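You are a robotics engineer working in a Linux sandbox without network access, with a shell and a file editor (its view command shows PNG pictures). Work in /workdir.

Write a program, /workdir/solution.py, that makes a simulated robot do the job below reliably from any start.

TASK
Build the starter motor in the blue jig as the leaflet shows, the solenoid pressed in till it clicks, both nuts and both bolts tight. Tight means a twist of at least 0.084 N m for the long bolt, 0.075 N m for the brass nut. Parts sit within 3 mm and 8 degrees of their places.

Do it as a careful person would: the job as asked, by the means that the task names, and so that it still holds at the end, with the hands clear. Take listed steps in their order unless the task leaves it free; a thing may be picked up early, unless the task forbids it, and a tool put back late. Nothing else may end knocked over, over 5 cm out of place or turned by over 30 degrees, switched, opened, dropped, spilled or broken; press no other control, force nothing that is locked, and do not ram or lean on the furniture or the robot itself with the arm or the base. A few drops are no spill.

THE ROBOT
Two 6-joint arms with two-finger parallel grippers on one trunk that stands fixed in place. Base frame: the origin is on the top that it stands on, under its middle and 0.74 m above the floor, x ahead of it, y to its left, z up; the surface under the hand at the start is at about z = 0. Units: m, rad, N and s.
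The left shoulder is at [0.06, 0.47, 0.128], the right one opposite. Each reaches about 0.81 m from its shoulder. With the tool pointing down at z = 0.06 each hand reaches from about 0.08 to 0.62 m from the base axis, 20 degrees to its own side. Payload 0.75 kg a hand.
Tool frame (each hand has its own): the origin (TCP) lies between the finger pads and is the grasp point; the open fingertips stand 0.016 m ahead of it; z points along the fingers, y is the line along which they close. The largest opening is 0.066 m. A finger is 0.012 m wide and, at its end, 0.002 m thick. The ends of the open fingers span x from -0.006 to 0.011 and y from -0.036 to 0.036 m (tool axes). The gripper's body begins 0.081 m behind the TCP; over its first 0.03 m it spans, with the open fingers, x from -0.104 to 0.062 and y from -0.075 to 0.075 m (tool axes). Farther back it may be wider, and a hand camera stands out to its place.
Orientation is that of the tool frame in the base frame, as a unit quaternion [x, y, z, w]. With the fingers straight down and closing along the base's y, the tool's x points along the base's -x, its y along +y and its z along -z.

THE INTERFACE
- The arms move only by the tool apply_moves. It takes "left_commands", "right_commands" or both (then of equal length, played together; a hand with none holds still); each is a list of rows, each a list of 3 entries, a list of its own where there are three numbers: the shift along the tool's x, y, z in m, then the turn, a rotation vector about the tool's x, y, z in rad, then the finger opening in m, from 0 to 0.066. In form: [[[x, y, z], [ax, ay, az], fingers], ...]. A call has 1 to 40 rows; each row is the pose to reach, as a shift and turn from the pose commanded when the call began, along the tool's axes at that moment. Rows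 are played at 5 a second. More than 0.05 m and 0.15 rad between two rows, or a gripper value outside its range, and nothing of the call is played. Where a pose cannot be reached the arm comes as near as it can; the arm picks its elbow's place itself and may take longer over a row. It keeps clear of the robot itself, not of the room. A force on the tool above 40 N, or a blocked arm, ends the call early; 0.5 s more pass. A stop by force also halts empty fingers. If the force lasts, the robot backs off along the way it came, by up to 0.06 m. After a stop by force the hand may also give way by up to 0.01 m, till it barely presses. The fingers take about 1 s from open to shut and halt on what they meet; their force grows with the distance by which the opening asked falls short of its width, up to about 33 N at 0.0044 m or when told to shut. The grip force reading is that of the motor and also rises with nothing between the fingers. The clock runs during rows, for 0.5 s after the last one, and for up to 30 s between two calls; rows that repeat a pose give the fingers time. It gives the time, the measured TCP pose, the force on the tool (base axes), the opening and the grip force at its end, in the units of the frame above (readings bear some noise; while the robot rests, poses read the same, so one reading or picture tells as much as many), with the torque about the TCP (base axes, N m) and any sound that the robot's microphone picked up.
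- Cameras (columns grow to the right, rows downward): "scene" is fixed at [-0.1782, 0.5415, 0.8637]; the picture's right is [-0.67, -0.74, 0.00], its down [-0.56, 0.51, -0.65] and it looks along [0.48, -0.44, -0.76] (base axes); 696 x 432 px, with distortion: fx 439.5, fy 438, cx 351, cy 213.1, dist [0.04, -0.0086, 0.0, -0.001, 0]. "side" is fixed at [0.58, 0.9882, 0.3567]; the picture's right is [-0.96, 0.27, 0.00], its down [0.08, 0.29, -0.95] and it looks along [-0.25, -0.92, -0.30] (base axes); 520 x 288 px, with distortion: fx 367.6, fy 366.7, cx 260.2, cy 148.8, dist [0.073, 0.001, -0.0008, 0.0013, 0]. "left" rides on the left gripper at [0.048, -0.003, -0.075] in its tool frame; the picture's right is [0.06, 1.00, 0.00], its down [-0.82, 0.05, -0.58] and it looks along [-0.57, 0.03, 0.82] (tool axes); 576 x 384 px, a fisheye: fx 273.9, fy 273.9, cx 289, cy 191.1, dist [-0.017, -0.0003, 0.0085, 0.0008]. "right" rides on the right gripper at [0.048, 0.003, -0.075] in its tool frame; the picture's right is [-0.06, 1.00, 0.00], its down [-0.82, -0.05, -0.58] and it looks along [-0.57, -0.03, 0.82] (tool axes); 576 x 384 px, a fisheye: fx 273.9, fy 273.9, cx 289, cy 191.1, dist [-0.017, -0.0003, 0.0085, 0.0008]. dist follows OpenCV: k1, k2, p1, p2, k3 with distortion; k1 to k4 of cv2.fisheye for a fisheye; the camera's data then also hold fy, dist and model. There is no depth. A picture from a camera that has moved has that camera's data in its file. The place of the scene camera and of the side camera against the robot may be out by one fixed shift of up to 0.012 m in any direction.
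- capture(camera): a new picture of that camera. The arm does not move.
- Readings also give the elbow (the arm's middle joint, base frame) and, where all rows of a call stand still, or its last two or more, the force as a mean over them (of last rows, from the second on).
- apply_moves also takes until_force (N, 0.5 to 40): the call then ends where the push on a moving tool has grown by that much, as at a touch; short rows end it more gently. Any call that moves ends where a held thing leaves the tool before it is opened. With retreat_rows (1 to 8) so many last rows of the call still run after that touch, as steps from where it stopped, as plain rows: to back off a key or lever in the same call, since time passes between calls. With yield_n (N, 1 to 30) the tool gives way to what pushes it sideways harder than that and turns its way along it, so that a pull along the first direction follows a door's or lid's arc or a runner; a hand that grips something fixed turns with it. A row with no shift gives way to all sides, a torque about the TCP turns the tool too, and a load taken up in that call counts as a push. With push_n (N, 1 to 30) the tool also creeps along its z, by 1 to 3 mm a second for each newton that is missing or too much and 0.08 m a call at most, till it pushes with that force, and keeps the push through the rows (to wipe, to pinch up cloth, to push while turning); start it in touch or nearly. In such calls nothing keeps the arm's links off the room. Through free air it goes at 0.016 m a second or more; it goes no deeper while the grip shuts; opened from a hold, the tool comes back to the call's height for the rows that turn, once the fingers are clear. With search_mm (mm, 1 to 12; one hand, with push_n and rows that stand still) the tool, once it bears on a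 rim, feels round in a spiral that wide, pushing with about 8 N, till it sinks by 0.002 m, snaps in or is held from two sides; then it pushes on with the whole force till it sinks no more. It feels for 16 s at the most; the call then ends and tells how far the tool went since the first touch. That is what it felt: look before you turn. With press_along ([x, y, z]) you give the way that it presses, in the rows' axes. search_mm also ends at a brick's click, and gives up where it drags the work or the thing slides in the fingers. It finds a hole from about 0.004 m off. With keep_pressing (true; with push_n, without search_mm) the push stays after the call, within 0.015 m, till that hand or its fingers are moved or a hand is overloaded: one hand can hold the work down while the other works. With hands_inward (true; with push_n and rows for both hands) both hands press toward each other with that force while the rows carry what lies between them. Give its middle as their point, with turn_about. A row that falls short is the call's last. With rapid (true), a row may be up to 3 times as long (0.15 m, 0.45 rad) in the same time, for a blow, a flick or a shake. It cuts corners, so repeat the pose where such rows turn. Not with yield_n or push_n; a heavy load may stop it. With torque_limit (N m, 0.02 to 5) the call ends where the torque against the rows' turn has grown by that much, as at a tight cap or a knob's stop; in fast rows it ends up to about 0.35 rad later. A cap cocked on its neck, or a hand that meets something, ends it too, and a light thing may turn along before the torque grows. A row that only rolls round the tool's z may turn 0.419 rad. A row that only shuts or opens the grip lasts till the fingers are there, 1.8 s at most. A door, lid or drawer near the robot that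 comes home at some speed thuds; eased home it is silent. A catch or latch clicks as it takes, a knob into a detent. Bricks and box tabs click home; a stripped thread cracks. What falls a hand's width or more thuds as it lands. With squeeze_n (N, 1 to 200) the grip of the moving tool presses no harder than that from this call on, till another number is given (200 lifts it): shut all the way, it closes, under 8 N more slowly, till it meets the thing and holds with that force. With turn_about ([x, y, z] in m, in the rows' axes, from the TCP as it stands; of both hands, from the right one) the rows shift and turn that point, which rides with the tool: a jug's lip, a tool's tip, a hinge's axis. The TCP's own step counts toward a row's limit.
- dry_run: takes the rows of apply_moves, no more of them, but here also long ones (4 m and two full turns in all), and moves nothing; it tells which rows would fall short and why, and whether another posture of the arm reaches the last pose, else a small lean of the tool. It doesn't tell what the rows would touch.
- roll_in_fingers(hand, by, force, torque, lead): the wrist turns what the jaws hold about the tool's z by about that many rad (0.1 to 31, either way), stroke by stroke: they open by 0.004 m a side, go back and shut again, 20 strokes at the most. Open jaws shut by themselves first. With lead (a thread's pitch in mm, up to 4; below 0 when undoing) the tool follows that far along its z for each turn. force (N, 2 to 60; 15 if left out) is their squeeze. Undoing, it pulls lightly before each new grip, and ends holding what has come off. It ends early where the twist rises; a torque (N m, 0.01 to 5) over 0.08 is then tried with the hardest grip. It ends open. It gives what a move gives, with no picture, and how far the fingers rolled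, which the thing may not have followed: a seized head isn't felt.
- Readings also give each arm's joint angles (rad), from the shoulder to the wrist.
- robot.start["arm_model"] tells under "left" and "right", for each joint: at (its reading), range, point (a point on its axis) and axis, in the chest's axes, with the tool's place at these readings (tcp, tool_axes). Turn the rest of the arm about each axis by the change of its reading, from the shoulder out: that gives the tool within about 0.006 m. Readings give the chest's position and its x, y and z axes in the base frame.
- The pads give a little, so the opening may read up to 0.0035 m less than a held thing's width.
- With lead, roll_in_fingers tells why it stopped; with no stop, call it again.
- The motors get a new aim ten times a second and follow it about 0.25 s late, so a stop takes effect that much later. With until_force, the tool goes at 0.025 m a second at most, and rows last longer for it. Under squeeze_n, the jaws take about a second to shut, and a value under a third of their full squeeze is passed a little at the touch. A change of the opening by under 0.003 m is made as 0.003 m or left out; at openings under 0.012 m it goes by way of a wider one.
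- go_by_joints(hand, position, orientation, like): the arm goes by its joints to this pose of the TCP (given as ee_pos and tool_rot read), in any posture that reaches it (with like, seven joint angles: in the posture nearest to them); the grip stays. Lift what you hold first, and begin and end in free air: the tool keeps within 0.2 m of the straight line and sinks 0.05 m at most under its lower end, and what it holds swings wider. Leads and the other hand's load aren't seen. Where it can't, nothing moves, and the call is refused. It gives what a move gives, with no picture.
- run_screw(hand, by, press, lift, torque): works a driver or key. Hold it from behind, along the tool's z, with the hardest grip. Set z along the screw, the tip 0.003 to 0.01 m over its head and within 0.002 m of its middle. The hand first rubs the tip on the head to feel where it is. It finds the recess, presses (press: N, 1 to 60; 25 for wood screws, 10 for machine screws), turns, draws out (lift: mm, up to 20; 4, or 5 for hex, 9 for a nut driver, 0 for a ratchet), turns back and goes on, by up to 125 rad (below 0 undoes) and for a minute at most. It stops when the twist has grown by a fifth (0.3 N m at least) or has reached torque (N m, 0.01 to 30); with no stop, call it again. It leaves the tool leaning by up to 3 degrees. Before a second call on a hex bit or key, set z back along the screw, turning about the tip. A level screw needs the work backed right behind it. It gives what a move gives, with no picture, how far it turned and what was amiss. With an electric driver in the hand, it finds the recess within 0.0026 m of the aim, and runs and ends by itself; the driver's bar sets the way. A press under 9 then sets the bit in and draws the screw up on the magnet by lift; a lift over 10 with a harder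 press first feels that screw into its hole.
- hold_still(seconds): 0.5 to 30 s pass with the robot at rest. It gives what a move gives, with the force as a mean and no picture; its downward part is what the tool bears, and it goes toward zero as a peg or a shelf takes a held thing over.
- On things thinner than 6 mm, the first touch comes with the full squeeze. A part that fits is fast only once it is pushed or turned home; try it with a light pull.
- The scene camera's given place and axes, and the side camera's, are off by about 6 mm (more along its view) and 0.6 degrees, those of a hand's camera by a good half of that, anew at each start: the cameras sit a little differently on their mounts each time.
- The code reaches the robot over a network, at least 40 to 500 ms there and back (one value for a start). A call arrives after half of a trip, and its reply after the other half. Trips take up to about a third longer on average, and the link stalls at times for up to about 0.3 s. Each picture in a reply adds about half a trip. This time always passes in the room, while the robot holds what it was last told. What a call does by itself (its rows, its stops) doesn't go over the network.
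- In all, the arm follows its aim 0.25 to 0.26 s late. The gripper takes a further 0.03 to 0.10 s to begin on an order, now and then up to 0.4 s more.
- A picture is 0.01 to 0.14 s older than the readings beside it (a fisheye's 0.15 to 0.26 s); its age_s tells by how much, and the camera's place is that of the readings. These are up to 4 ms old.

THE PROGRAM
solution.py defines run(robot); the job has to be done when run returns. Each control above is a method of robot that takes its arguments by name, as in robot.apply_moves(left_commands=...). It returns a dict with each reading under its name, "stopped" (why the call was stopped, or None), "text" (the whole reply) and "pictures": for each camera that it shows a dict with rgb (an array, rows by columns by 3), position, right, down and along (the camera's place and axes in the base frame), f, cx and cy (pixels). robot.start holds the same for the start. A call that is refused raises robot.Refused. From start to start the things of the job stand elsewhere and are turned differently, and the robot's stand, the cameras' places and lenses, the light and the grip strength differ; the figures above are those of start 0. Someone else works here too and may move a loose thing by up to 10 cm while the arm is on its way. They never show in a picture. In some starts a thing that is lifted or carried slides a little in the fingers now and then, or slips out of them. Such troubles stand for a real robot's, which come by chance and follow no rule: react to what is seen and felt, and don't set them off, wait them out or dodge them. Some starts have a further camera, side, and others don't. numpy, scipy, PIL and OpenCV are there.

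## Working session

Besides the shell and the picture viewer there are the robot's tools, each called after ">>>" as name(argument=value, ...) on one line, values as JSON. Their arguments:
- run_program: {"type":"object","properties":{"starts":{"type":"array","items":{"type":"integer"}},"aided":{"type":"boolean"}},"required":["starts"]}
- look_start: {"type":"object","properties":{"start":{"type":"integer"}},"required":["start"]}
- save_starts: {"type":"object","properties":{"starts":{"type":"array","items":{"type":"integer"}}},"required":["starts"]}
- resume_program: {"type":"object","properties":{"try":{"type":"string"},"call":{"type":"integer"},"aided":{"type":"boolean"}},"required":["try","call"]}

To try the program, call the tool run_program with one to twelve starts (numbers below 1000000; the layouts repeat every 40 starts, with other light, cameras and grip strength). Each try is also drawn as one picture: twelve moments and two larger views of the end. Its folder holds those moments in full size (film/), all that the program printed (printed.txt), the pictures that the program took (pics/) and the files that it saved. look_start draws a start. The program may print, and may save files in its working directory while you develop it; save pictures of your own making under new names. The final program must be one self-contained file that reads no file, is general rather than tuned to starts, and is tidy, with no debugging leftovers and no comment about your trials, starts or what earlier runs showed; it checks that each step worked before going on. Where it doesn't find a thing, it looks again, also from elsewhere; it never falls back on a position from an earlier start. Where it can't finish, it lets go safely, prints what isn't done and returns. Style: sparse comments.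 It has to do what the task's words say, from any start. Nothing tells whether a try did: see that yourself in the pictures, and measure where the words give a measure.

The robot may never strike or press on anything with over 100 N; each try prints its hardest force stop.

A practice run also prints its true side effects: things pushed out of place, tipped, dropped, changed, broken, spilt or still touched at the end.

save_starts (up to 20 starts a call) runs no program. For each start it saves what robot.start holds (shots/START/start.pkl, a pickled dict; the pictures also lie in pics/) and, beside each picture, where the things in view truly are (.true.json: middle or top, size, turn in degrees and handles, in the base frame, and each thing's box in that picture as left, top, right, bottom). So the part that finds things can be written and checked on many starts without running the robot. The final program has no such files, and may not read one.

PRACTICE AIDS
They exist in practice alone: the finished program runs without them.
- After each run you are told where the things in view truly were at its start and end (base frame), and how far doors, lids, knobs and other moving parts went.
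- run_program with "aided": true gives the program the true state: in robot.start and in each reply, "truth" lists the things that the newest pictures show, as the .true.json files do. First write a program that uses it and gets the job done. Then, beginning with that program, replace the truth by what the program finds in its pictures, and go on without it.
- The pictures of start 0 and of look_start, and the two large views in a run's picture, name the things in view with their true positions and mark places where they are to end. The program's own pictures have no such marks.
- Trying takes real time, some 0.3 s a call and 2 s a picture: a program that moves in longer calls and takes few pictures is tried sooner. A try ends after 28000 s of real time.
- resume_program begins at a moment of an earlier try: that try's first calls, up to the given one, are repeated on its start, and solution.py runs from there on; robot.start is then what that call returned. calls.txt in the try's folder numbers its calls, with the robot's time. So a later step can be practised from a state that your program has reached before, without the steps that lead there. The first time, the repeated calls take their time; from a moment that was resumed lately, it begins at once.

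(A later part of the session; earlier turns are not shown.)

```bash
cd /workdir; wc -l src/*; cat src/h_plan.py
```

```text
   110 src/a_geom.py
   208 src/b_solid.py
   163 src/c_models.py
   254 src/d_vision.py
   272 src/e_arm.py
   251 src/f_room.py
   152 src/g_look.py
   255 src/h_plan.py
   333 src/i_skills.py
   163 src/j_screws.py
   300 src/k_find.py
   122 src/k_survey.py
   178 src/l_job.py
  2761 total


# ---------------------------------------------------------------- choosing grasps

BACK, HOVER = 0.055, 0.018
AZIMUTHS = np.arange(0, 360, 15)
TILTS = (0, 10, 20, 30, 40, 50, 60, 75, 90)
PICKING = ((0, 0.02, 0), (0, 0.012, 0.2), (0, 0.007, 0.6), (0.002, 0.012, 1.0), (0.002, 0.007, 1.4), (0.005, 0.012, 1.8))


class Pinch:
    """A band of a part (mm) for the fingers to close on, along its y turned by one of these angles."""

    def __init__(self, low, high, width, at=(0, 0), angles=AZIMUTHS, tilt=90, cost=0.0):
        self.low, self.high, self.width, self.at = low * MM, high * MM, width * MM, np.array(at) * MM
        self.angles, self.tilt, self.cost = angles, tilt, cost

    def tool(self, tilt, flip):
        along = np.clip((self.high - self.low) / 2, 0.003, 0.008)
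        height = self.low + along * np.cos(tilt) + PAD_HALF * abs(np.sin(tilt))
        return shift(*self.at, height) @ rz(flip) @ ry(tilt) @ DOWN @ shift(-PAD, 0, along - TIP)


class Part:
    def __init__(self, weight, pinches, keyed=False, stands=True):
        self.weight, self.keyed, self.stands = weight, keyed, stands
        kinds = [(pinch, tilt, flip) for pinch in pinches for flip in ((0, np.pi) if pinch.at.any() else (0,))
                 for tilt in sorted({*TILTS, *np.negative(TILTS)}) if abs(tilt) <= pinch.tilt]
        self.pinches = [kind[0] for kind in kinds]
        self.picking = [way for way in PICKING if way[0] < pinches[0].high - pinches[0].low - 0.0035]
        self.tools = spin(2, AZIMUTHS * DEG)[:, None] @ [pinch.tool(tilt * DEG, flip) for pinch, tilt, flip in kinds]
        self.widths = np.tile([pinch.width for pinch in self.pinches], (len(AZIMUTHS), 1))
        self.merit = np.array([np.where(np.isin(AZIMUTHS, pinch.angles), -pinch.cost - abs(tilt) / 50, -np.inf)
                               for pinch, tilt, _ in kinds]).T


SIXTHS, ASKEW = range(0, 360, 60), range(15, 360, 30)
PARTS = {
    'nose': Part(3, [Pinch(55, 66.6, 18.3, (0, 39.6), [270], 30), Pinch(55, 66.6, 6.1, (0, 33.5), [45, 60, 75, 90, 105, 120, 135], 30, 0.3)], keyed=True),
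    'pinion': Part(2, [Pinch(63, 76, 25.8), Pinch(42, 56, 39.2, cost=0.5)]),
    'ring': Part(0.5, [Pinch(14, 25, 60, tilt=40)]),
    'carrier': Part(1, [Pinch(67.7, 76, 32.1, (-7.6, 0), [90, 210, 330], 50), Pinch(56, 65, 43.8, cost=0.5)], stands=False),
    'planet': Part(0.2, [Pinch(4, 12, 18, tilt=40)]),
    'bearing': Part(0.3, [Pinch(3, 10.5, 21, tilt=40)]),
    'armature': Part(4, [Pinch(91, 107, 27.8), Pinch(52, 70, 44.4, cost=0.5)], stands=False),
    'barrel': Part(5.7, [Pinch(73, 90, 2.5, (0, 31.3), tilt=40)]),
    'plunger': Part(1.3, [Pinch(29, 44, 21.8)]),
    'solenoid': Part(6, [Pinch(47, 63, 53), Pinch(38, 54, 53, cost=0.1)], keyed=True),
    'brushes': Part(0.5, [Pinch(3, 11.6, 55.6, angles=[45, 135, 225, 315], tilt=50)], keyed=True),
    'cover': Part(0.7, [Pinch(27, 37.5, 20.2, tilt=50)], keyed=True),
    'nut': Part(0.1, [Pinch(3, 9, 12.8, angles=SIXTHS, tilt=40), Pinch(3, 9, 12.8, angles=ASKEW, tilt=40, cost=0.5)]),
    'bolt': Part(0.2, [Pinch(127.5, 134, 10.4, angles=SIXTHS, tilt=50), Pinch(127.5, 134, 10.4, angles=ASKEW, tilt=50, cost=0.5)],
                 stands=False),
}


LIFT = 0.03
REGRASP = 1.5
ANCHORS = [(0.19, 0), *[(x, side * y) for x, y in ((0.2, 0.16), (0.36, 0.2), (0.32, 0.34), (0.46, 0.1), (0.48, 0.33))
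                        for side in (1, -1)]]


class Seat:
    """Where a part goes, in mm on another one: the heights at which to line it up, and how far it may slide home alone."""

    def __init__(self, name, on, place, gates, drop=0, slop=2.5, through=None, hides=()):
        self.name, self.place, self.gates = name, np.array(place) * MM, np.array(gates) * MM
        self.slop, self.hides, self.names = slop * MM, hides, (on, through or on)
        self.ways = [(height * MM, 0.006, height / 12) for height in range(0, drop + 1, 3)]
        self.on = self.socket = self.thing = self.screwing = None
        self.yaw = 0.0

    def find_in(self, room):
        self.on, self.socket = (room.named(name)[0] for name in self.names)

    def at(self, height):
        """The part's pose at this height over the seat; high up it is in line with what it has to pass through."""
        T = upright(self.on.T) @ pose(self.place + height * EZ) @ rz(self.yaw)
        if height > self.gates[0] - 0.03:
            T[:2, 3] = apply(upright(self.socket.T), self.place)[:2]
        return T


def reachable(arm, tools, rise):
    """How easily the arm reaches these tool poses and those behind and above them: 0 at best, -inf if not at all."""
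    q = arm.solve(np.array([tools, tools @ shift(z=-BACK), shift(z=rise) @ tools]))
    reach = slack(q).min(0)
    return np.where((reach > 0.03) & (np.abs(q - q[0]).max((0, -1)) < 0.9), np.minimum(reach / 0.25 - 1, 0), -np.inf)


def rate(room, arm, tools, widths, rise, ways, skip=(), wanted=True, least=0.0003):
    """Rates tool poses, each with the best of the (height, spare opening, cost) ways that leave the hand room."""
    score = np.where(wanted, reachable(arm, tools, rise), -np.inf)
    roomy, chosen = np.full(score.shape, -np.inf), np.zeros((*score.shape, 2))
    for height, spare, cost in ways:
        for width in np.unique(widths):
            k = np.isfinite(score) & (widths == width) & (roomy < -cost)
            if k.any():
                free = np.full(k.sum(), 0.004)
                for back in (0, 0.015, 0.035, BACK):
                    live = free > least
                    if live.any():
                        q = arm.solve(shift(z=height) @ tools[k][live] @ shift(z=-back))
                        free[live] = np.minimum(free[live], room.clearance(
                            arm, q, min(width + spare, OPEN), 0.004, skip, np.zeros((0, 4)), load=False))
                merit = np.where(free > least, free / 0.004 - 1 - cost, -np.inf)
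                chosen[k] = np.where((merit > roomy[k])[:, None], (height, spare), chosen[k])
                roomy[k] = np.maximum(roomy[k], merit)
    return score + roomy, chosen


def has_room(room, arm, tool, width, ways):
    return np.isfinite(rate(room, arm, tool[None], np.array([width]), 0.01, ways, least=-0.001)[0][0])


def swing(thing, T, tools):
    """The cost of the part's weight turning it about the fingers' closing line."""
    lever = apply(T, thing.shape.centre) - (tools @ (PAD, 0, 0.01, 1))[..., :3]
    return (PARTS[thing.name].weight * (np.cross(lever, EZ) * tools[..., :3, 1]).sum(-1) / 0.06) ** 2


def roll_of(q):
    return q[..., 5] - q[..., 0]


def free_spots(room, thing, radius):
    """Places on the bench with room for the part, from one side to the other."""
    grid = np.stack(np.meshgrid(np.arange(0.14, 0.6, 0.01), np.arange(-0.45, 0.46, 0.01)), -1).reshape(-1, 2)
    taken = np.concatenate([apply(t.T, t.shape.skin[:400])[:, :2] for t in room.things if t is not thing])
    free = np.minimum(cKDTree(taken).query(grid)[0],
                      (np.linalg.norm(grid[:, None] - room.posts[:, :2], axis=-1) - room.posts[:, 3]).min(1)) - radius
    merit = np.where(free > 0.015, np.minimum(free, 0.07), -1) - 0.35 * np.linalg.norm(grid - np.array(ANCHORS)[:, None], axis=-1)
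    return thinned(grid[merit.argmax(1)], 0.05)


class Plan:
    """The ways to bring a part to its seat: at once, or by setting it down to take it anew."""

    def __init__(self, room, thing, seat):
        self.room, self.thing, self.seat, self.part = room, thing, seat, PARTS[thing.name]
        for arm in room.arms:
            arm.forget()
        seat.yaw, self.lift = 0.0, room.lift(thing)
        self.seats = np.array([rate(room, arm, seat.at(0) @ self.part.tools, self.part.widths, seat.gates[0] + HOVER, seat.ways,
                                    [thing], np.isfinite(self.part.merit) | (not self.part.keyed))[0] for arm in room.arms])
        self.seat_rolls = np.array([roll_of(arm.solve(seat.at(0) @ self.part.tools)) for arm in room.arms])
        self.rests = None

    def grasps(self, T, lift=LIFT, wanted=True, least=0.0003):
        """Rates every grasp of both arms for the part at this pose."""
        part, was = self.part, self.thing.T
        self.thing.T, held = T, [arm.held for arm in self.room.arms]
        for arm in self.room.arms:
            arm.held = None
        scores, ways = zip(*(rate(self.room, arm, T @ part.tools, part.widths, lift, part.picking,
                                  wanted=np.isfinite(part.merit) & wanted, least=least) for arm in self.room.arms))
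        for arm, thing in zip(self.room.arms, held):
            arm.held = thing
        self.thing.T = was
        return np.array(scores) - swing(self.thing, T, T @ part.tools), np.array(ways)

    def straight_in(self, T):
        """Rates every grasp for the way from this pose to the seat."""
        rolls = np.array([roll_of(arm.solve(T @ self.part.tools)) for arm in self.room.arms])
        if self.part.keyed:
            return self.part.merit + self.seats - 0.04 * (rolls - self.seat_rolls) ** 2
        return self.part.merit + (self.seats[:, None] - 0.04 * (rolls[:, :, None] - self.seat_rolls[:, None]) ** 2).max(2)

    def lay_out(self):
        """Lists poses in which to set the part down, and rates grasps there by reach alone."""
        thing, part, shape = self.thing, self.part, self.thing.shape
        attitudes = [shape.resting(EZ)] * part.stands
        up = next((-arm.grip[2, :3] for arm in self.room.arms if arm.held is thing), thing.T[2, :3])
        for up in (up, unit(up * [1, 1, 0] + 1e-3 * EX)):
            rest = shape.resting(up)
            if 1 < lean_of(rest) < 2.4 and len(attitudes) == part.stands:
                attitudes.append(rest)
        self.rests, tables = [], []
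        for rest in attitudes:
            tools = rest @ part.tools
            lowest = np.array([[(hand_points(width + 0.012)[0] @ T[2, :3]).min() + T[2, 3] for T, width in zip(*row)]
                               for row in zip(tools, part.widths)])
            k = np.isfinite(part.merit) & (lowest > -0.003)
            radius = np.linalg.norm(apply(rest, shape.skin)[:, :2], axis=1).max()
            for spot in free_spots(self.room, thing, radius):
                for yaw in np.arange(12) * np.pi / 6:
                    T, table = shift(*spot) @ rz(yaw), np.full((2, *k.shape), -np.inf, 'f4')
                    table[:, k] = [reachable(arm, T @ tools[k], LIFT) - swing(thing, rest, tools[k]) for arm in self.room.arms]
                    self.rests.append(T @ rest)
                    tables.append(table)
        self.rests, self.tables = np.array(self.rests), np.array(tables)
        self.checked = np.zeros(len(tables), bool)
        self.last_leg = np.array([(table + self.straight_in(T)).max() for T, table in zip(self.rests, tables)])

    def best_rest(self, arrival):
        """The best pose to set the part down in, given the rating of the way to each; with its rating."""
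        if self.rests is None:
            self.lay_out()
        for _ in range(12):
            onward = (self.tables + self.last_leg[:, None, None, None]).max(0) + self.part.merit - REGRASP
            score = arrival() + np.maximum(self.last_leg, (self.tables + onward).max((1, 2, 3))) - REGRASP
            n = score.argmax()
            if self.checked[n] or not np.isfinite(score[n]):
                return n, score[n]
            self.tables[n], self.checked[n] = self.grasps(self.rests[n], LIFT, np.isfinite(self.tables[n]).any(0))[0], True
            self.last_leg[n] = (self.tables[n] + self.straight_in(self.rests[n])).max()
        score = np.where(self.checked, score, -np.inf)
        return score.argmax(), score.max()

    def pick(self, failed):
        """The arm, the grasp, its (height, spare opening), and whether it leads straight to the seat."""
        picks, ways = self.grasps(self.thing.T, self.lift)
        if not np.isfinite(picks).any():
            picks, ways = self.grasps(self.thing.T, self.lift, least=-0.002)
        turns = self.part.tools[..., :3, :3]
        for arm, k in failed:
            picks[self.room.arms.index(arm)] -= 0.1 + 0.7 * np.exp(4 * ((turns * turns[k]).sum((-1, -2)) - 3))
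        score, direct = picks + self.straight_in(self.thing.T), True
        if score.max() < -REGRASP - 1 and np.isfinite(picks).any():
            n, worth = self.best_rest(lambda: (self.tables + picks + self.part.merit).max((1, 2, 3)))
            if worth > score.max():
                score, direct = picks + self.part.merit + self.tables[n], False
        if not np.isfinite(score.max()):
            self.thing.lost = True
            raise Trouble(f'no grasp was found for the {self.thing.name}')
        side, *k = np.unravel_index(score.argmax(), score.shape)
        log('plan', self.room.arms[side].name, k, direct, score.max(), self.part.merit[tuple(k)], ways[side][tuple(k)] / MM)
        return self.room.arms[side], tuple(k), ways[side][tuple(k)], direct

    def reach_with(self, arm, goals, rise, ways):
        """Rates these poses of the held part for the grip that the arm has on it."""
        tools = goals @ inv(arm.grip)
        score, chosen = rate(self.room, arm, tools, np.full(len(goals), arm.width), rise, ways)
        return score - 0.04 * (roll_of(arm.solve(tools)) - roll_of(arm.q)) ** 2, chosen

    def way_in(self, arm):
        """Turns the seat to suit the present grip; gives the (height, spare opening) to let go at, if it can be reached."""
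        seat = self.seat
        seat.yaw = 0.0
        yaws = np.zeros(1) if self.part.keyed else np.arange(48) * np.pi / 24
        score, ways = self.reach_with(arm, seat.at(0) @ spin(2, yaws), seat.gates[0] + HOVER, seat.ways)
        log('insert', score.max(), ways[score.argmax()] / MM)
        seat.yaw = yaws[score.argmax()]
        return tuple(ways[score.argmax()]) if np.isfinite(score.max()) else None

    def goal_on_bench(self, arm):
        if self.rests is None:
            self.lay_out()
        arrival, ways = self.reach_with(arm, self.rests, LIFT, [(0, 0.012, 0), (0, 0.006, 0.3), (0.004, 0.006, 1.5)])
        n, worth = self.best_rest(lambda: arrival)
        n = n if np.isfinite(worth) else arrival.argmax()
        log('rest', worth, tw(self.rests[n]), self.last_leg[n], self.checked.sum())
        if not np.isfinite(arrival[n]):
            raise Trouble(f'no place was found to set the {self.thing.name} down')
        return self.rests[n], ways[n]
```

```bash
cd /workdir; cat src/i_skills.py
```

```text
# ---------------------------------------------------------------- handling parts

class Fitter:
    def __init__(self, room):
        self.room = room

    def study(self, views, subjects=None, socket=None):
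        """Fits the hands, the motor's play on the jig, the subjects' guesses and the part that is to be entered."""
        room, subjects, jig = self.room, subjects or {}, self.room.named('jig')[0]
        built = [t for t in room.things if t.seated and t not in subjects]
        motor = Guess(np.eye(4), (0.0005, 0.0005, 0.0001), (0.001, 0.001, 0.005), jig.middle)
        own = {t: Guess(t.T, (0.0004, 0.0004, 0.0002), (0.004, 0.004, 0.05)) for t in built if t is socket and t.name != 'nose'}
        chains = {t: [motor, own.get(t, t.T)] for t in built if not t.covered} | subjects
        sights = sights_of(room, views, [jig, *chains], chains)
        for view in views:
            hunt([s for s in sights if s.view is view and s.thing not in subjects], view.tool)
        guesses = [*own.values(), *(chain[-1] for chain in subjects.values())]
        for guess in [*own.values(), *(link for chain in subjects.values() for link in chain * len(chain))]:
            hunt(sights, guess)
        fit(sights, [motor, *guesses, *(view.tool for view in views)], (2.5, 2, 1.5, 1, 0.7))
        for t in built:
            t.T = motor.T @ (own[t].T if t in own else t.T)
        log('  study', *[f'{v.arm.name[0]}{tw(v.tool.prior @ inv(v.tool.prior) @ twist(v.tool.moved()))[:3]} {agreement([s for s in sights if s.thing not in subjects], None, v):.2f}' for v in views], 'motor', (apply(motor.T, jig.middle) - jig.middle)[:2] / MM, *[tw(twist(g.moved()))[[0, 1, 5]] for g in own.values()])
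        for view in views:
            if view.q is view.arm.q:
                view.arm.correct(view.tool.T)
        return sights

    def watch(self, arm, target, postures, way, anew=False):
        """Brings the other hand's camera to where it sees the target, looking along this way or against it."""
        room, watcher = self.room, self.room.other(arm)
        q, frames = viewpoints(watcher, target, [0.15, 0.18, 0.21, 0.26], [15, 30, 45, 60], 0.15)
        balls = np.concatenate([room.balls(arm, posture) for posture in postures])
        score = (3 if anew else 1.5) * np.abs(frames[:, :3, 2] @ unit(way * [1, 1, 0])) - np.abs(frames[:, 2, 2] + 0.5)
        score += np.minimum(slack(q) / 0.2, 1) - 8 * np.linalg.norm(frames[:, :3, 3] - target, axis=1)
        score += 0.4 * (not anew) * (np.abs(q - watcher.q).max(1) < 0.25) - 0.1 * np.abs(q - watcher.q).max(1)
        hidden = np.zeros(len(q), bool)
        for thing in room.things:
            if thing.seated and not thing.covered:
                eyes, spot = apply(inv(thing.T), frames[:, :3, 3]), apply(inv(thing.T), target)
                hidden |= thing.shape.hides(spot + 0.008 * unit(eyes - spot), eyes)
        score -= 4 * hidden
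        if watcher.opening < OPEN:
            watcher.set_fingers(OPEN)
        if not room.visit(watcher, q[np.argsort(-score)], balls):
            room.make_way(arm, postures)

    def locate(self, arm, thing, doubt):
        """Fits a loose thing in the hand's camera; tells how far it is from where it was thought to be."""
        view, twirl = View(arm), 0.3 if thing.name in THREADS else 0.04 + 15 * doubt
        guess = Guess(thing.T, (doubt, doubt, 0.001), (0.02, 0.02, twirl), thing.shape.middle)
        sights = sights_of(self.room, [view], [thing], {thing: [guess]})
        hunt(sights, guess)
        fit(sights, [guess, view.tool], (3, 2, 1.5, 1, 0.7))
        log('locate', thing.name, (apply(guess.T, thing.shape.middle) - thing.middle) / MM, tw(guess.T @ inv(thing.T))[3:], 'tool', tw(inv(arm.tool) @ view.tool.T), agreement(sights))
        if agreement(sights) < 0.33:
            thing.lost = True
            raise Trouble(f"the {thing.name} isn't where it was")
        thing.T = guess.T
        arm.correct(view.tool.T)
        return guess.moved()

    def take(self, arm, thing, grasp, width, height, spare):
        room, grasp = self.room, inv(thing.T) @ shift(z=height) @ thing.T @ grasp
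        arm.forget()
        before = arm.solve(thing.T @ grasp @ shift(z=-BACK))
        room.make_way(arm, [before, arm.solve(thing.T @ grasp)])
        arm.set_fingers(width + spare)
        room.travel(arm, before)
        turned = norm(self.locate(arm, thing, 0.005)[3:]) > 0.2
        if turned and not has_room(room, arm, thing.T @ grasp, width, [(0, spare, 0)]):
            raise Trouble(f'the {thing.name} is turned otherwise than it seemed')
        arm.go(thing.T @ grasp @ shift(z=-0.028), 0.08, 0.0015)
        self.locate(arm, thing, 0.0015)
        for height in (0, 0.0015, 0.003):
            arm.go(shift(z=height) @ thing.T @ grasp, 0.04, 0.001)
            log('at grasp', tw(inv(thing.T @ grasp) @ arm.tool), arm.force)
            if norm((arm.tool - thing.T @ grasp)[:3, 3]) > 0.004 + height:
                break
            for opening in (width + 0.003, width - 0.001):
                if 0.012 < opening < arm.opening - 0.003:
                    arm.set_fingers(opening)
            arm.set_fingers(0)
            log('gap', arm.gap / MM, width / MM, arm.squeeze, tw(inv(thing.T @ grasp) @ arm.tool))
            if arm.gap < width + 0.004:
                break
            arm.set_fingers(width + spare)
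        if arm.opening or abs(arm.gap - width) > 0.004 or arm.gap < 0.0008:
            arm.set_fingers(width + spare)
            arm.go(arm.tool @ shift(z=-BACK), 0.08)
            raise Trouble(f'the fingers missed the {thing.name}')
        if thing.name in THREADS and arm.gap < THREADS[thing.name].flats + 0.0006:
            grasp = rz(-wrap(heading(grasp[:3, 1]) - np.pi / 2, np.pi / 3)) @ grasp
        above = shift(z=room.lift(thing)) @ arm.tool
        arm.hold(thing, inv(grasp), width, PARTS[thing.name].weight)
        arm.go(above, 0.06)
        self.look_held(arm)

    def fit_grip(self, arm, view, grip, place, angle):
        """Fits the held part in one view, within these spreads; gives its agreement there and the grip."""
        guess = Guess(grip, place, angle, apply(inv(grip), (PAD, 0, 0.01)))
        sights = sights_of(self.room, [view], [arm.held], {arm.held: [view.tool if view.arm is arm else arm.tool, guess]})
        for _ in range(1 + (np.max(place) > 0.003)):
            hunt(sights, guess)
        fit(sights, [guess], (2.5, 2, 1.5, 1, 0.7))
        return agreement(sights), guess.T

    def follow_slide(self, own, *others):
        """Takes up a new grip where the views plainly show that the part has slid; gives the best fit near the grip."""
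        arm, swing = own.arm, 0.015 + 0.012 * own.arm.load
        near, grip = self.fit_grip(arm, own, arm.grip, (0.0015, 0.0006, 0.0015), (0.01, swing, 0.03))
        far, slid = self.fit_grip(arm, own, arm.grip, (0.006, 0.0006, 0.006), (0.01, min(4 * swing, 0.25), 0.12))
        gain = far - near
        for view in others * (gain > 0.06):
            gain += self.fit_grip(arm, view, slid, 0.002, 0.015)[0] - self.fit_grip(arm, view, grip, 0.002, 0.015)[0]
        log('held', arm.held.name, tw(inv(arm.grip) @ grip), near, far, gain, tw(inv(arm.grip) @ slid) if far > near + 0.03 else '')
        if gain > (0.2 if arm.held.shape.rough else 0.12):
            arm.grip = grip = slid
        return grip

    def look_held(self, arm):
        arm.grip = self.follow_slide(View(arm))

    def look_over(self, arm, seat, around=False):
        """Fits the held part against the work, from two sides or, if asked or if those don't do, from three."""
        watcher, thing = self.room.other(arm), arm.held
        views = [View(arm), View(watcher)]
        self.follow_slide(*views)
        while True:
            if around:
                self.watch(arm, arm.foot, [arm.q], np.cross((watcher.tool @ watcher.mount)[:3, 2], EZ), True)
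                views.append(View(watcher))
            grip = Guess(arm.grip, 0.001, 0.03, apply(inv(arm.grip), (PAD, 0, 0.01)))
            sights = self.study(views, {thing: [views[0].tool, grip]}, seat.socket)
            log('over', thing.name, tw(inv(arm.grip) @ grip.T), *[agreement(sights, thing, v) for v in views], dev_true(self.room, thing, arm.tool @ grip.T))
            arm.grip = grip.T
            if around or np.linalg.eigvalsh(views[0].tool.spread[:3, :3])[-1] < 0.0015 ** 2:
                return
            around = True

    def lower(self, arm, path, height):
        """Lowers the held part along a path in light steps, pressing at its end; tells how far above the height it stays."""
        floor, stride = path(height)[2, 3], 0.009
        while True:
            left = arm.foot[2] - floor
            goal = max(0, left - left / np.ceil(max(left, 0.001) / stride))
            arm.go(path(height + goal) @ inv(arm.grip), 0.04, free=False)
            log('  lower', goal / MM, (arm.part - path(height + goal))[:3, 3] / MM, arm.force, arm.gap / MM)
            caught, stride = arm.foot[2] - floor > goal + 0.0035, 0.012
            if caught or goal < 1e-4:
                break
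        if height == 0 and not (caught and arm.held.name == 'bolt') and goal < 1e-4:
            arm.go(path(-0.005) @ inv(arm.grip), 0.04, free=False)
            log('  pressed', (arm.part - path(0))[:3, 3] / MM, arm.force, arm.gap / MM)
        return arm.foot[2] - floor

    def line_up(self, arm, seat, height, around=False):
        for _ in range(3):
            self.look_over(arm, seat, around or seat.name == 'bolt')
            miss, around = untwist(inv(seat.at(height)) @ arm.part), False
            log('  gate', miss[:3] / MM, miss[3:] / DEG)
            arm.hover(seat.at(height))
            if norm(miss[:2]) < 0.0025 and norm(miss[3:5]) < 0.03:
                break

    def feed(self, arm, seat, height):
        """Lowers the part to this height; where it catches, lifts it a little and tries the likeliest other spot."""
        def path(z):
            return pose(aside[:3]) @ seat.at(z) @ turn(aside[3:])

        rng, aside = self.room.rng, np.zeros(6)
        spots = rng.normal(0, 0.0008, (300, 2))
        near = np.exp(-np.linalg.norm(spots[:, None] - spots, axis=-1) ** 2 / 0.0006 ** 2)
        chance, caught = np.ones(len(spots)), np.inf
        for attempt in range(12):
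            above = self.lower(arm, path, height)
            if seat.name == 'bolt' and not height:
                self.look_over(arm, seat)
                above = arm.foot[2] - seat.at(0)[2, 3]
                log('  gauge', above / MM)
            if above < (0.0035 if height else seat.slop):
                return
            if above < caught - 0.003:
                chance[:], caught = 1, above
            log('  caught', above / MM, aside[:2] / MM)
            chance *= 1 - 0.7 * np.exp(-np.linalg.norm(spots - aside[:2], axis=1) ** 2 / 0.0007 ** 2)
            clear = height + above + 0.004
            arm.go(path(clear + 0.001) @ inv(arm.grip), 0.03, free=False)
            if attempt % 3 == 0 or seat.name == 'bolt':
                self.line_up(arm, seat, clear, around=attempt > 0)
            if attempt:
                aside = np.r_[spots[(near @ chance).argmax()], 0, rng.normal(0, 0.005, 3)]
                arm.hover(path(clear))
        raise Trouble(f"the {arm.held.name} doesn't go in")

    def insert(self, arm, seat, height, spare):
        postures = [arm.solve(seat.at(z) @ inv(arm.grip)) for z in (height, seat.gates[0])]
        across, watched, planned = arm.frames(postures[0])[-1][:3, 1], seat.gates[0], arm.grip
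        watcher, spot = self.room.other(arm), seat.at(watched - 0.004)[:3, 3]
        self.watch(arm, spot, [arm.q, *postures], across)
        post = watcher.q
        self.room.travel(arm, arm.solve(seat.at(watched + HOVER) @ inv(arm.grip)))
        if np.abs(watcher.q - post).max() > 0.1:
            self.watch(arm, spot, [arm.q, *postures], across)
        self.line_up(arm, seat, watched + HOVER / 2)
        for gate, below in zip(seat.gates, [*seat.gates[1:], height]):
            arm.hover(seat.at(gate), 0.002)
            if gate < watched - 0.05:
                self.watch(arm, seat.at(gate - 0.004)[:3, 3], postures, across)
            self.line_up(arm, seat, gate)
            slid = norm(untwist(arm.grip @ inv(planned)) * [1, 1, 1, 0.04, 0.04, 0.04]) > 0.005
            if slid and not has_room(self.room, arm, seat.at(0) @ inv(arm.grip), arm.width, [(height, spare, 0)]):
                raise Trouble(f'the {seat.name} has slid too far in the fingers')
            self.feed(arm, seat, below)
        log('down', tw(inv(seat.at(0)) @ arm.part))
        self.let_go(arm, spare)

    def withdraw(self, arm):
        """Lifts the held part out of whatever it is in."""
        arm.held.T = arm.part
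        if (rise := self.room.lift(arm.held)) > LIFT or arm.foot[2] < 0.3:
            with contextlib.suppress(Trouble):
                arm.go(shift(z=rise) @ arm.tool, 0.05)

    def set_down(self, arm, plan):
        room, thing = self.room, arm.held
        for _ in range(3):
            goal, (height, spare) = plan.goal_on_bench(arm)
            above = arm.solve(shift(z=LIFT) @ goal @ inv(arm.grip))
            room.make_way(arm, [above, arm.solve(goal @ inv(arm.grip))])
            room.travel(arm, above)
            self.look_held(arm)
            if np.isfinite(reachable(arm, goal @ inv(arm.grip), 0.01)):
                break
        arm.go(shift(z=0.012) @ goal @ inv(arm.grip), 0.05, 0.002)
        self.lower(arm, lambda z: shift(z=z) @ goal, height)
        self.let_go(arm, spare)
        thing.T = shift(*(thing.T - goal)[:2, 3]) @ goal
        self.locate(arm, thing, 0.003)
        thing.examined = True

    def let_go(self, arm, spare):
        arm.load = 0.0
        arm.go(arm.tool, 0.03, free=False)
        arm.release()
        arm.set_fingers(arm.width + spare)
        arm.go(arm.tool @ shift(z=-BACK), 0.08)

    def inspect(self, thing, seat):
        """Tells whether a part sits in its seat; where it seems not to, both cameras look again from elsewhere."""
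        return self.judge(thing, seat) or self.look_into(thing, seat)

    def judge(self, thing, seat):
        """Fits the part in its seat, and proud of it or askew; tells whether it sits in its seat."""
        views, fits = [View(arm) for arm in self.room.arms], []
        guess = Guess(seat.at(0), (0.001, 0.001, 0.0012), (0.015, 0.015, 0.04), thing.shape.middle)
        sights = self.study(views, {thing: [guess]})
        seen, thing.T = agreement(sights, thing), guess.T
        for height, lean in [(0.003, 0.05)] + [(0.006, 0.15), (0.015, 0.15), (0.03, 0.15)] * (seen < 0.45):
            higher = Thing(thing.name, seat.at(height))
            thing.lost, sights = True, settle(self.room, views, higher, 0.003, 0.2, lean)
            fits.append((credit(sights), higher.T))
        better, T = max(fits, key=lambda entry: entry[0])
        if better > max(seen + 0.12, 0.4):
            seen, thing.T = better, T
        miss = untwist(inv(seat.at(0)) @ thing.T)
        log('inspect', thing.name, tw(twist(miss)), seen, better)
        askew = norm(miss[3:5]) > 0.09 or PARTS[thing.name].keyed and abs(miss[5]) > 0.1
        aside = min(norm(apply(twist(miss), z * EZ)[:2]) for z in (0, thing.shape.high[2]))
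        thing.lost, thing.examined = seen < 0.27, True
        level = -0.004 < miss[2] < (0.002 if thing.name == 'bolt' else 0.003)
        thing.seated = level and aside < 0.003 - min(miss[2], 0) and not askew and not thing.lost
        if thing.seated:
            thing.T = seat.at(0) @ twist(np.r_[np.clip(miss[:3] / 2, -0.001, 0.001), 0, 0, miss[5]])
        return thing.seated

    def look_into(self, thing, seat):
        """Looks from two sides whether a part is in its seat."""
        target = seat.at(0.01)[:3, 3] + thing.shape.middle[2] * EZ
        for arm in self.room.arms:
            view_of(self.room, arm, target, (0.2, 0.25), (45, 60), unit((0, -arm.side, -1.2)))
        last = thing.T
        if not self.judge(thing, seat) and thing.lost:
            thing.T = last
        return thing.seated

    @contextlib.contextmanager
    def touching(self, arm, spot, turns, costs):
        """Rests the shut fingertips on the spot, in the best of these orientations, and takes them away afterwards."""
        ends = apply(turns, [(PAD - PAD_HALF, 0, TIP), (PAD + PAD_HALF, 0, TIP)])
        share = 0.5 + 0.5 * np.tanh((ends[:, 0, 2:] - ends[:, 1, 2:]) / 0.001)
        tools = turns.copy()
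        tools[:, :3, 3] = spot - ends[:, 0] - share * (ends[:, 1] - ends[:, 0])
        arm.forget()
        score = rate(self.room, arm, tools, np.zeros(len(tools)), 0.02, [(0.004, 0, 0)])[0] - costs
        if not np.isfinite(score.max()):
            raise Trouble(f"the {arm.name} hand can't get to where it has to press")
        tool = tools[score.argmax()]
        self.room.make_way(arm, arm.solve(np.array([tool, tool @ shift(z=-BACK)])))
        arm.set_fingers(0.03)
        self.room.travel(arm, arm.solve(tool @ shift(z=-BACK)))
        self.study([View(arm)])
        arm.go(tool @ shift(z=-0.04), 0.06, 0.0015)
        self.study([View(arm)])
        arm.set_fingers(0)
        try:
            arm.go(shift(z=0.003) @ tool, 0.04, 0.0012)
            log('poise', score.max(), tw(inv(tool) @ arm.tool))
            if norm((arm.tool - tool)[:2, 3]) > 0.003:
                raise Trouble(f'the {arm.name} fingers met something on their way')
            arm.go(shift(z=-0.003) @ tool, 0.03, free=False)
            yield arm.q
        finally:
            arm.press(arm.q, 0)
            arm.go(shift(z=0.015) @ tool @ shift(z=-0.04), 0.06, 0.006)

    def click_in(self, solenoid, nose):
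        """One hand holds the nose down by its flange, so that it can't tip while the other presses."""
        (left, right), level = self.room.arms, pose(axes=nose.T[:3, :3])
        slants = [(a, t, r) for a in range(-30, 31, 15) for t in (35, 45, 55) for r in (90, 270)]
        turns = np.array([level @ rz(a * DEG) @ ry(-t * DEG) @ rz(r * DEG) @ DOWN for a, t, r in slants])
        with self.touching(left, apply(nose.T, (-0.0425, 0, 0.0192)), turns, 0) as holding:
            left.press(holding, 12)
            log('  hold', left.force, tw(inv(left.frames(holding)[-1]) @ left.tool))
            slants = [(a, t, r) for t in (0, 10, 20, 30) for a in range(0, 360 if t else 1, 30) for r in range(0, 360, 90)]
            turns = np.array([level @ turn(t * DEG * np.r_[polar(1, a), 0]) @ rz(r * DEG) @ DOWN for a, t, r in slants])
            with self.touching(right, apply(solenoid.T, (-0.003, 0, 0.0758)), turns, np.array(slants)[:, 1] / 50) as pushing:
                for force in (14, 20, 24, 28, 32, 36):
                    if not self.room.latched:
                        right.press(pushing, force)
                        log('  push', force, right.force, (right.tool - right.frames(pushing)[-1]) @ (0, 0, TIP, 1) / MM)
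```

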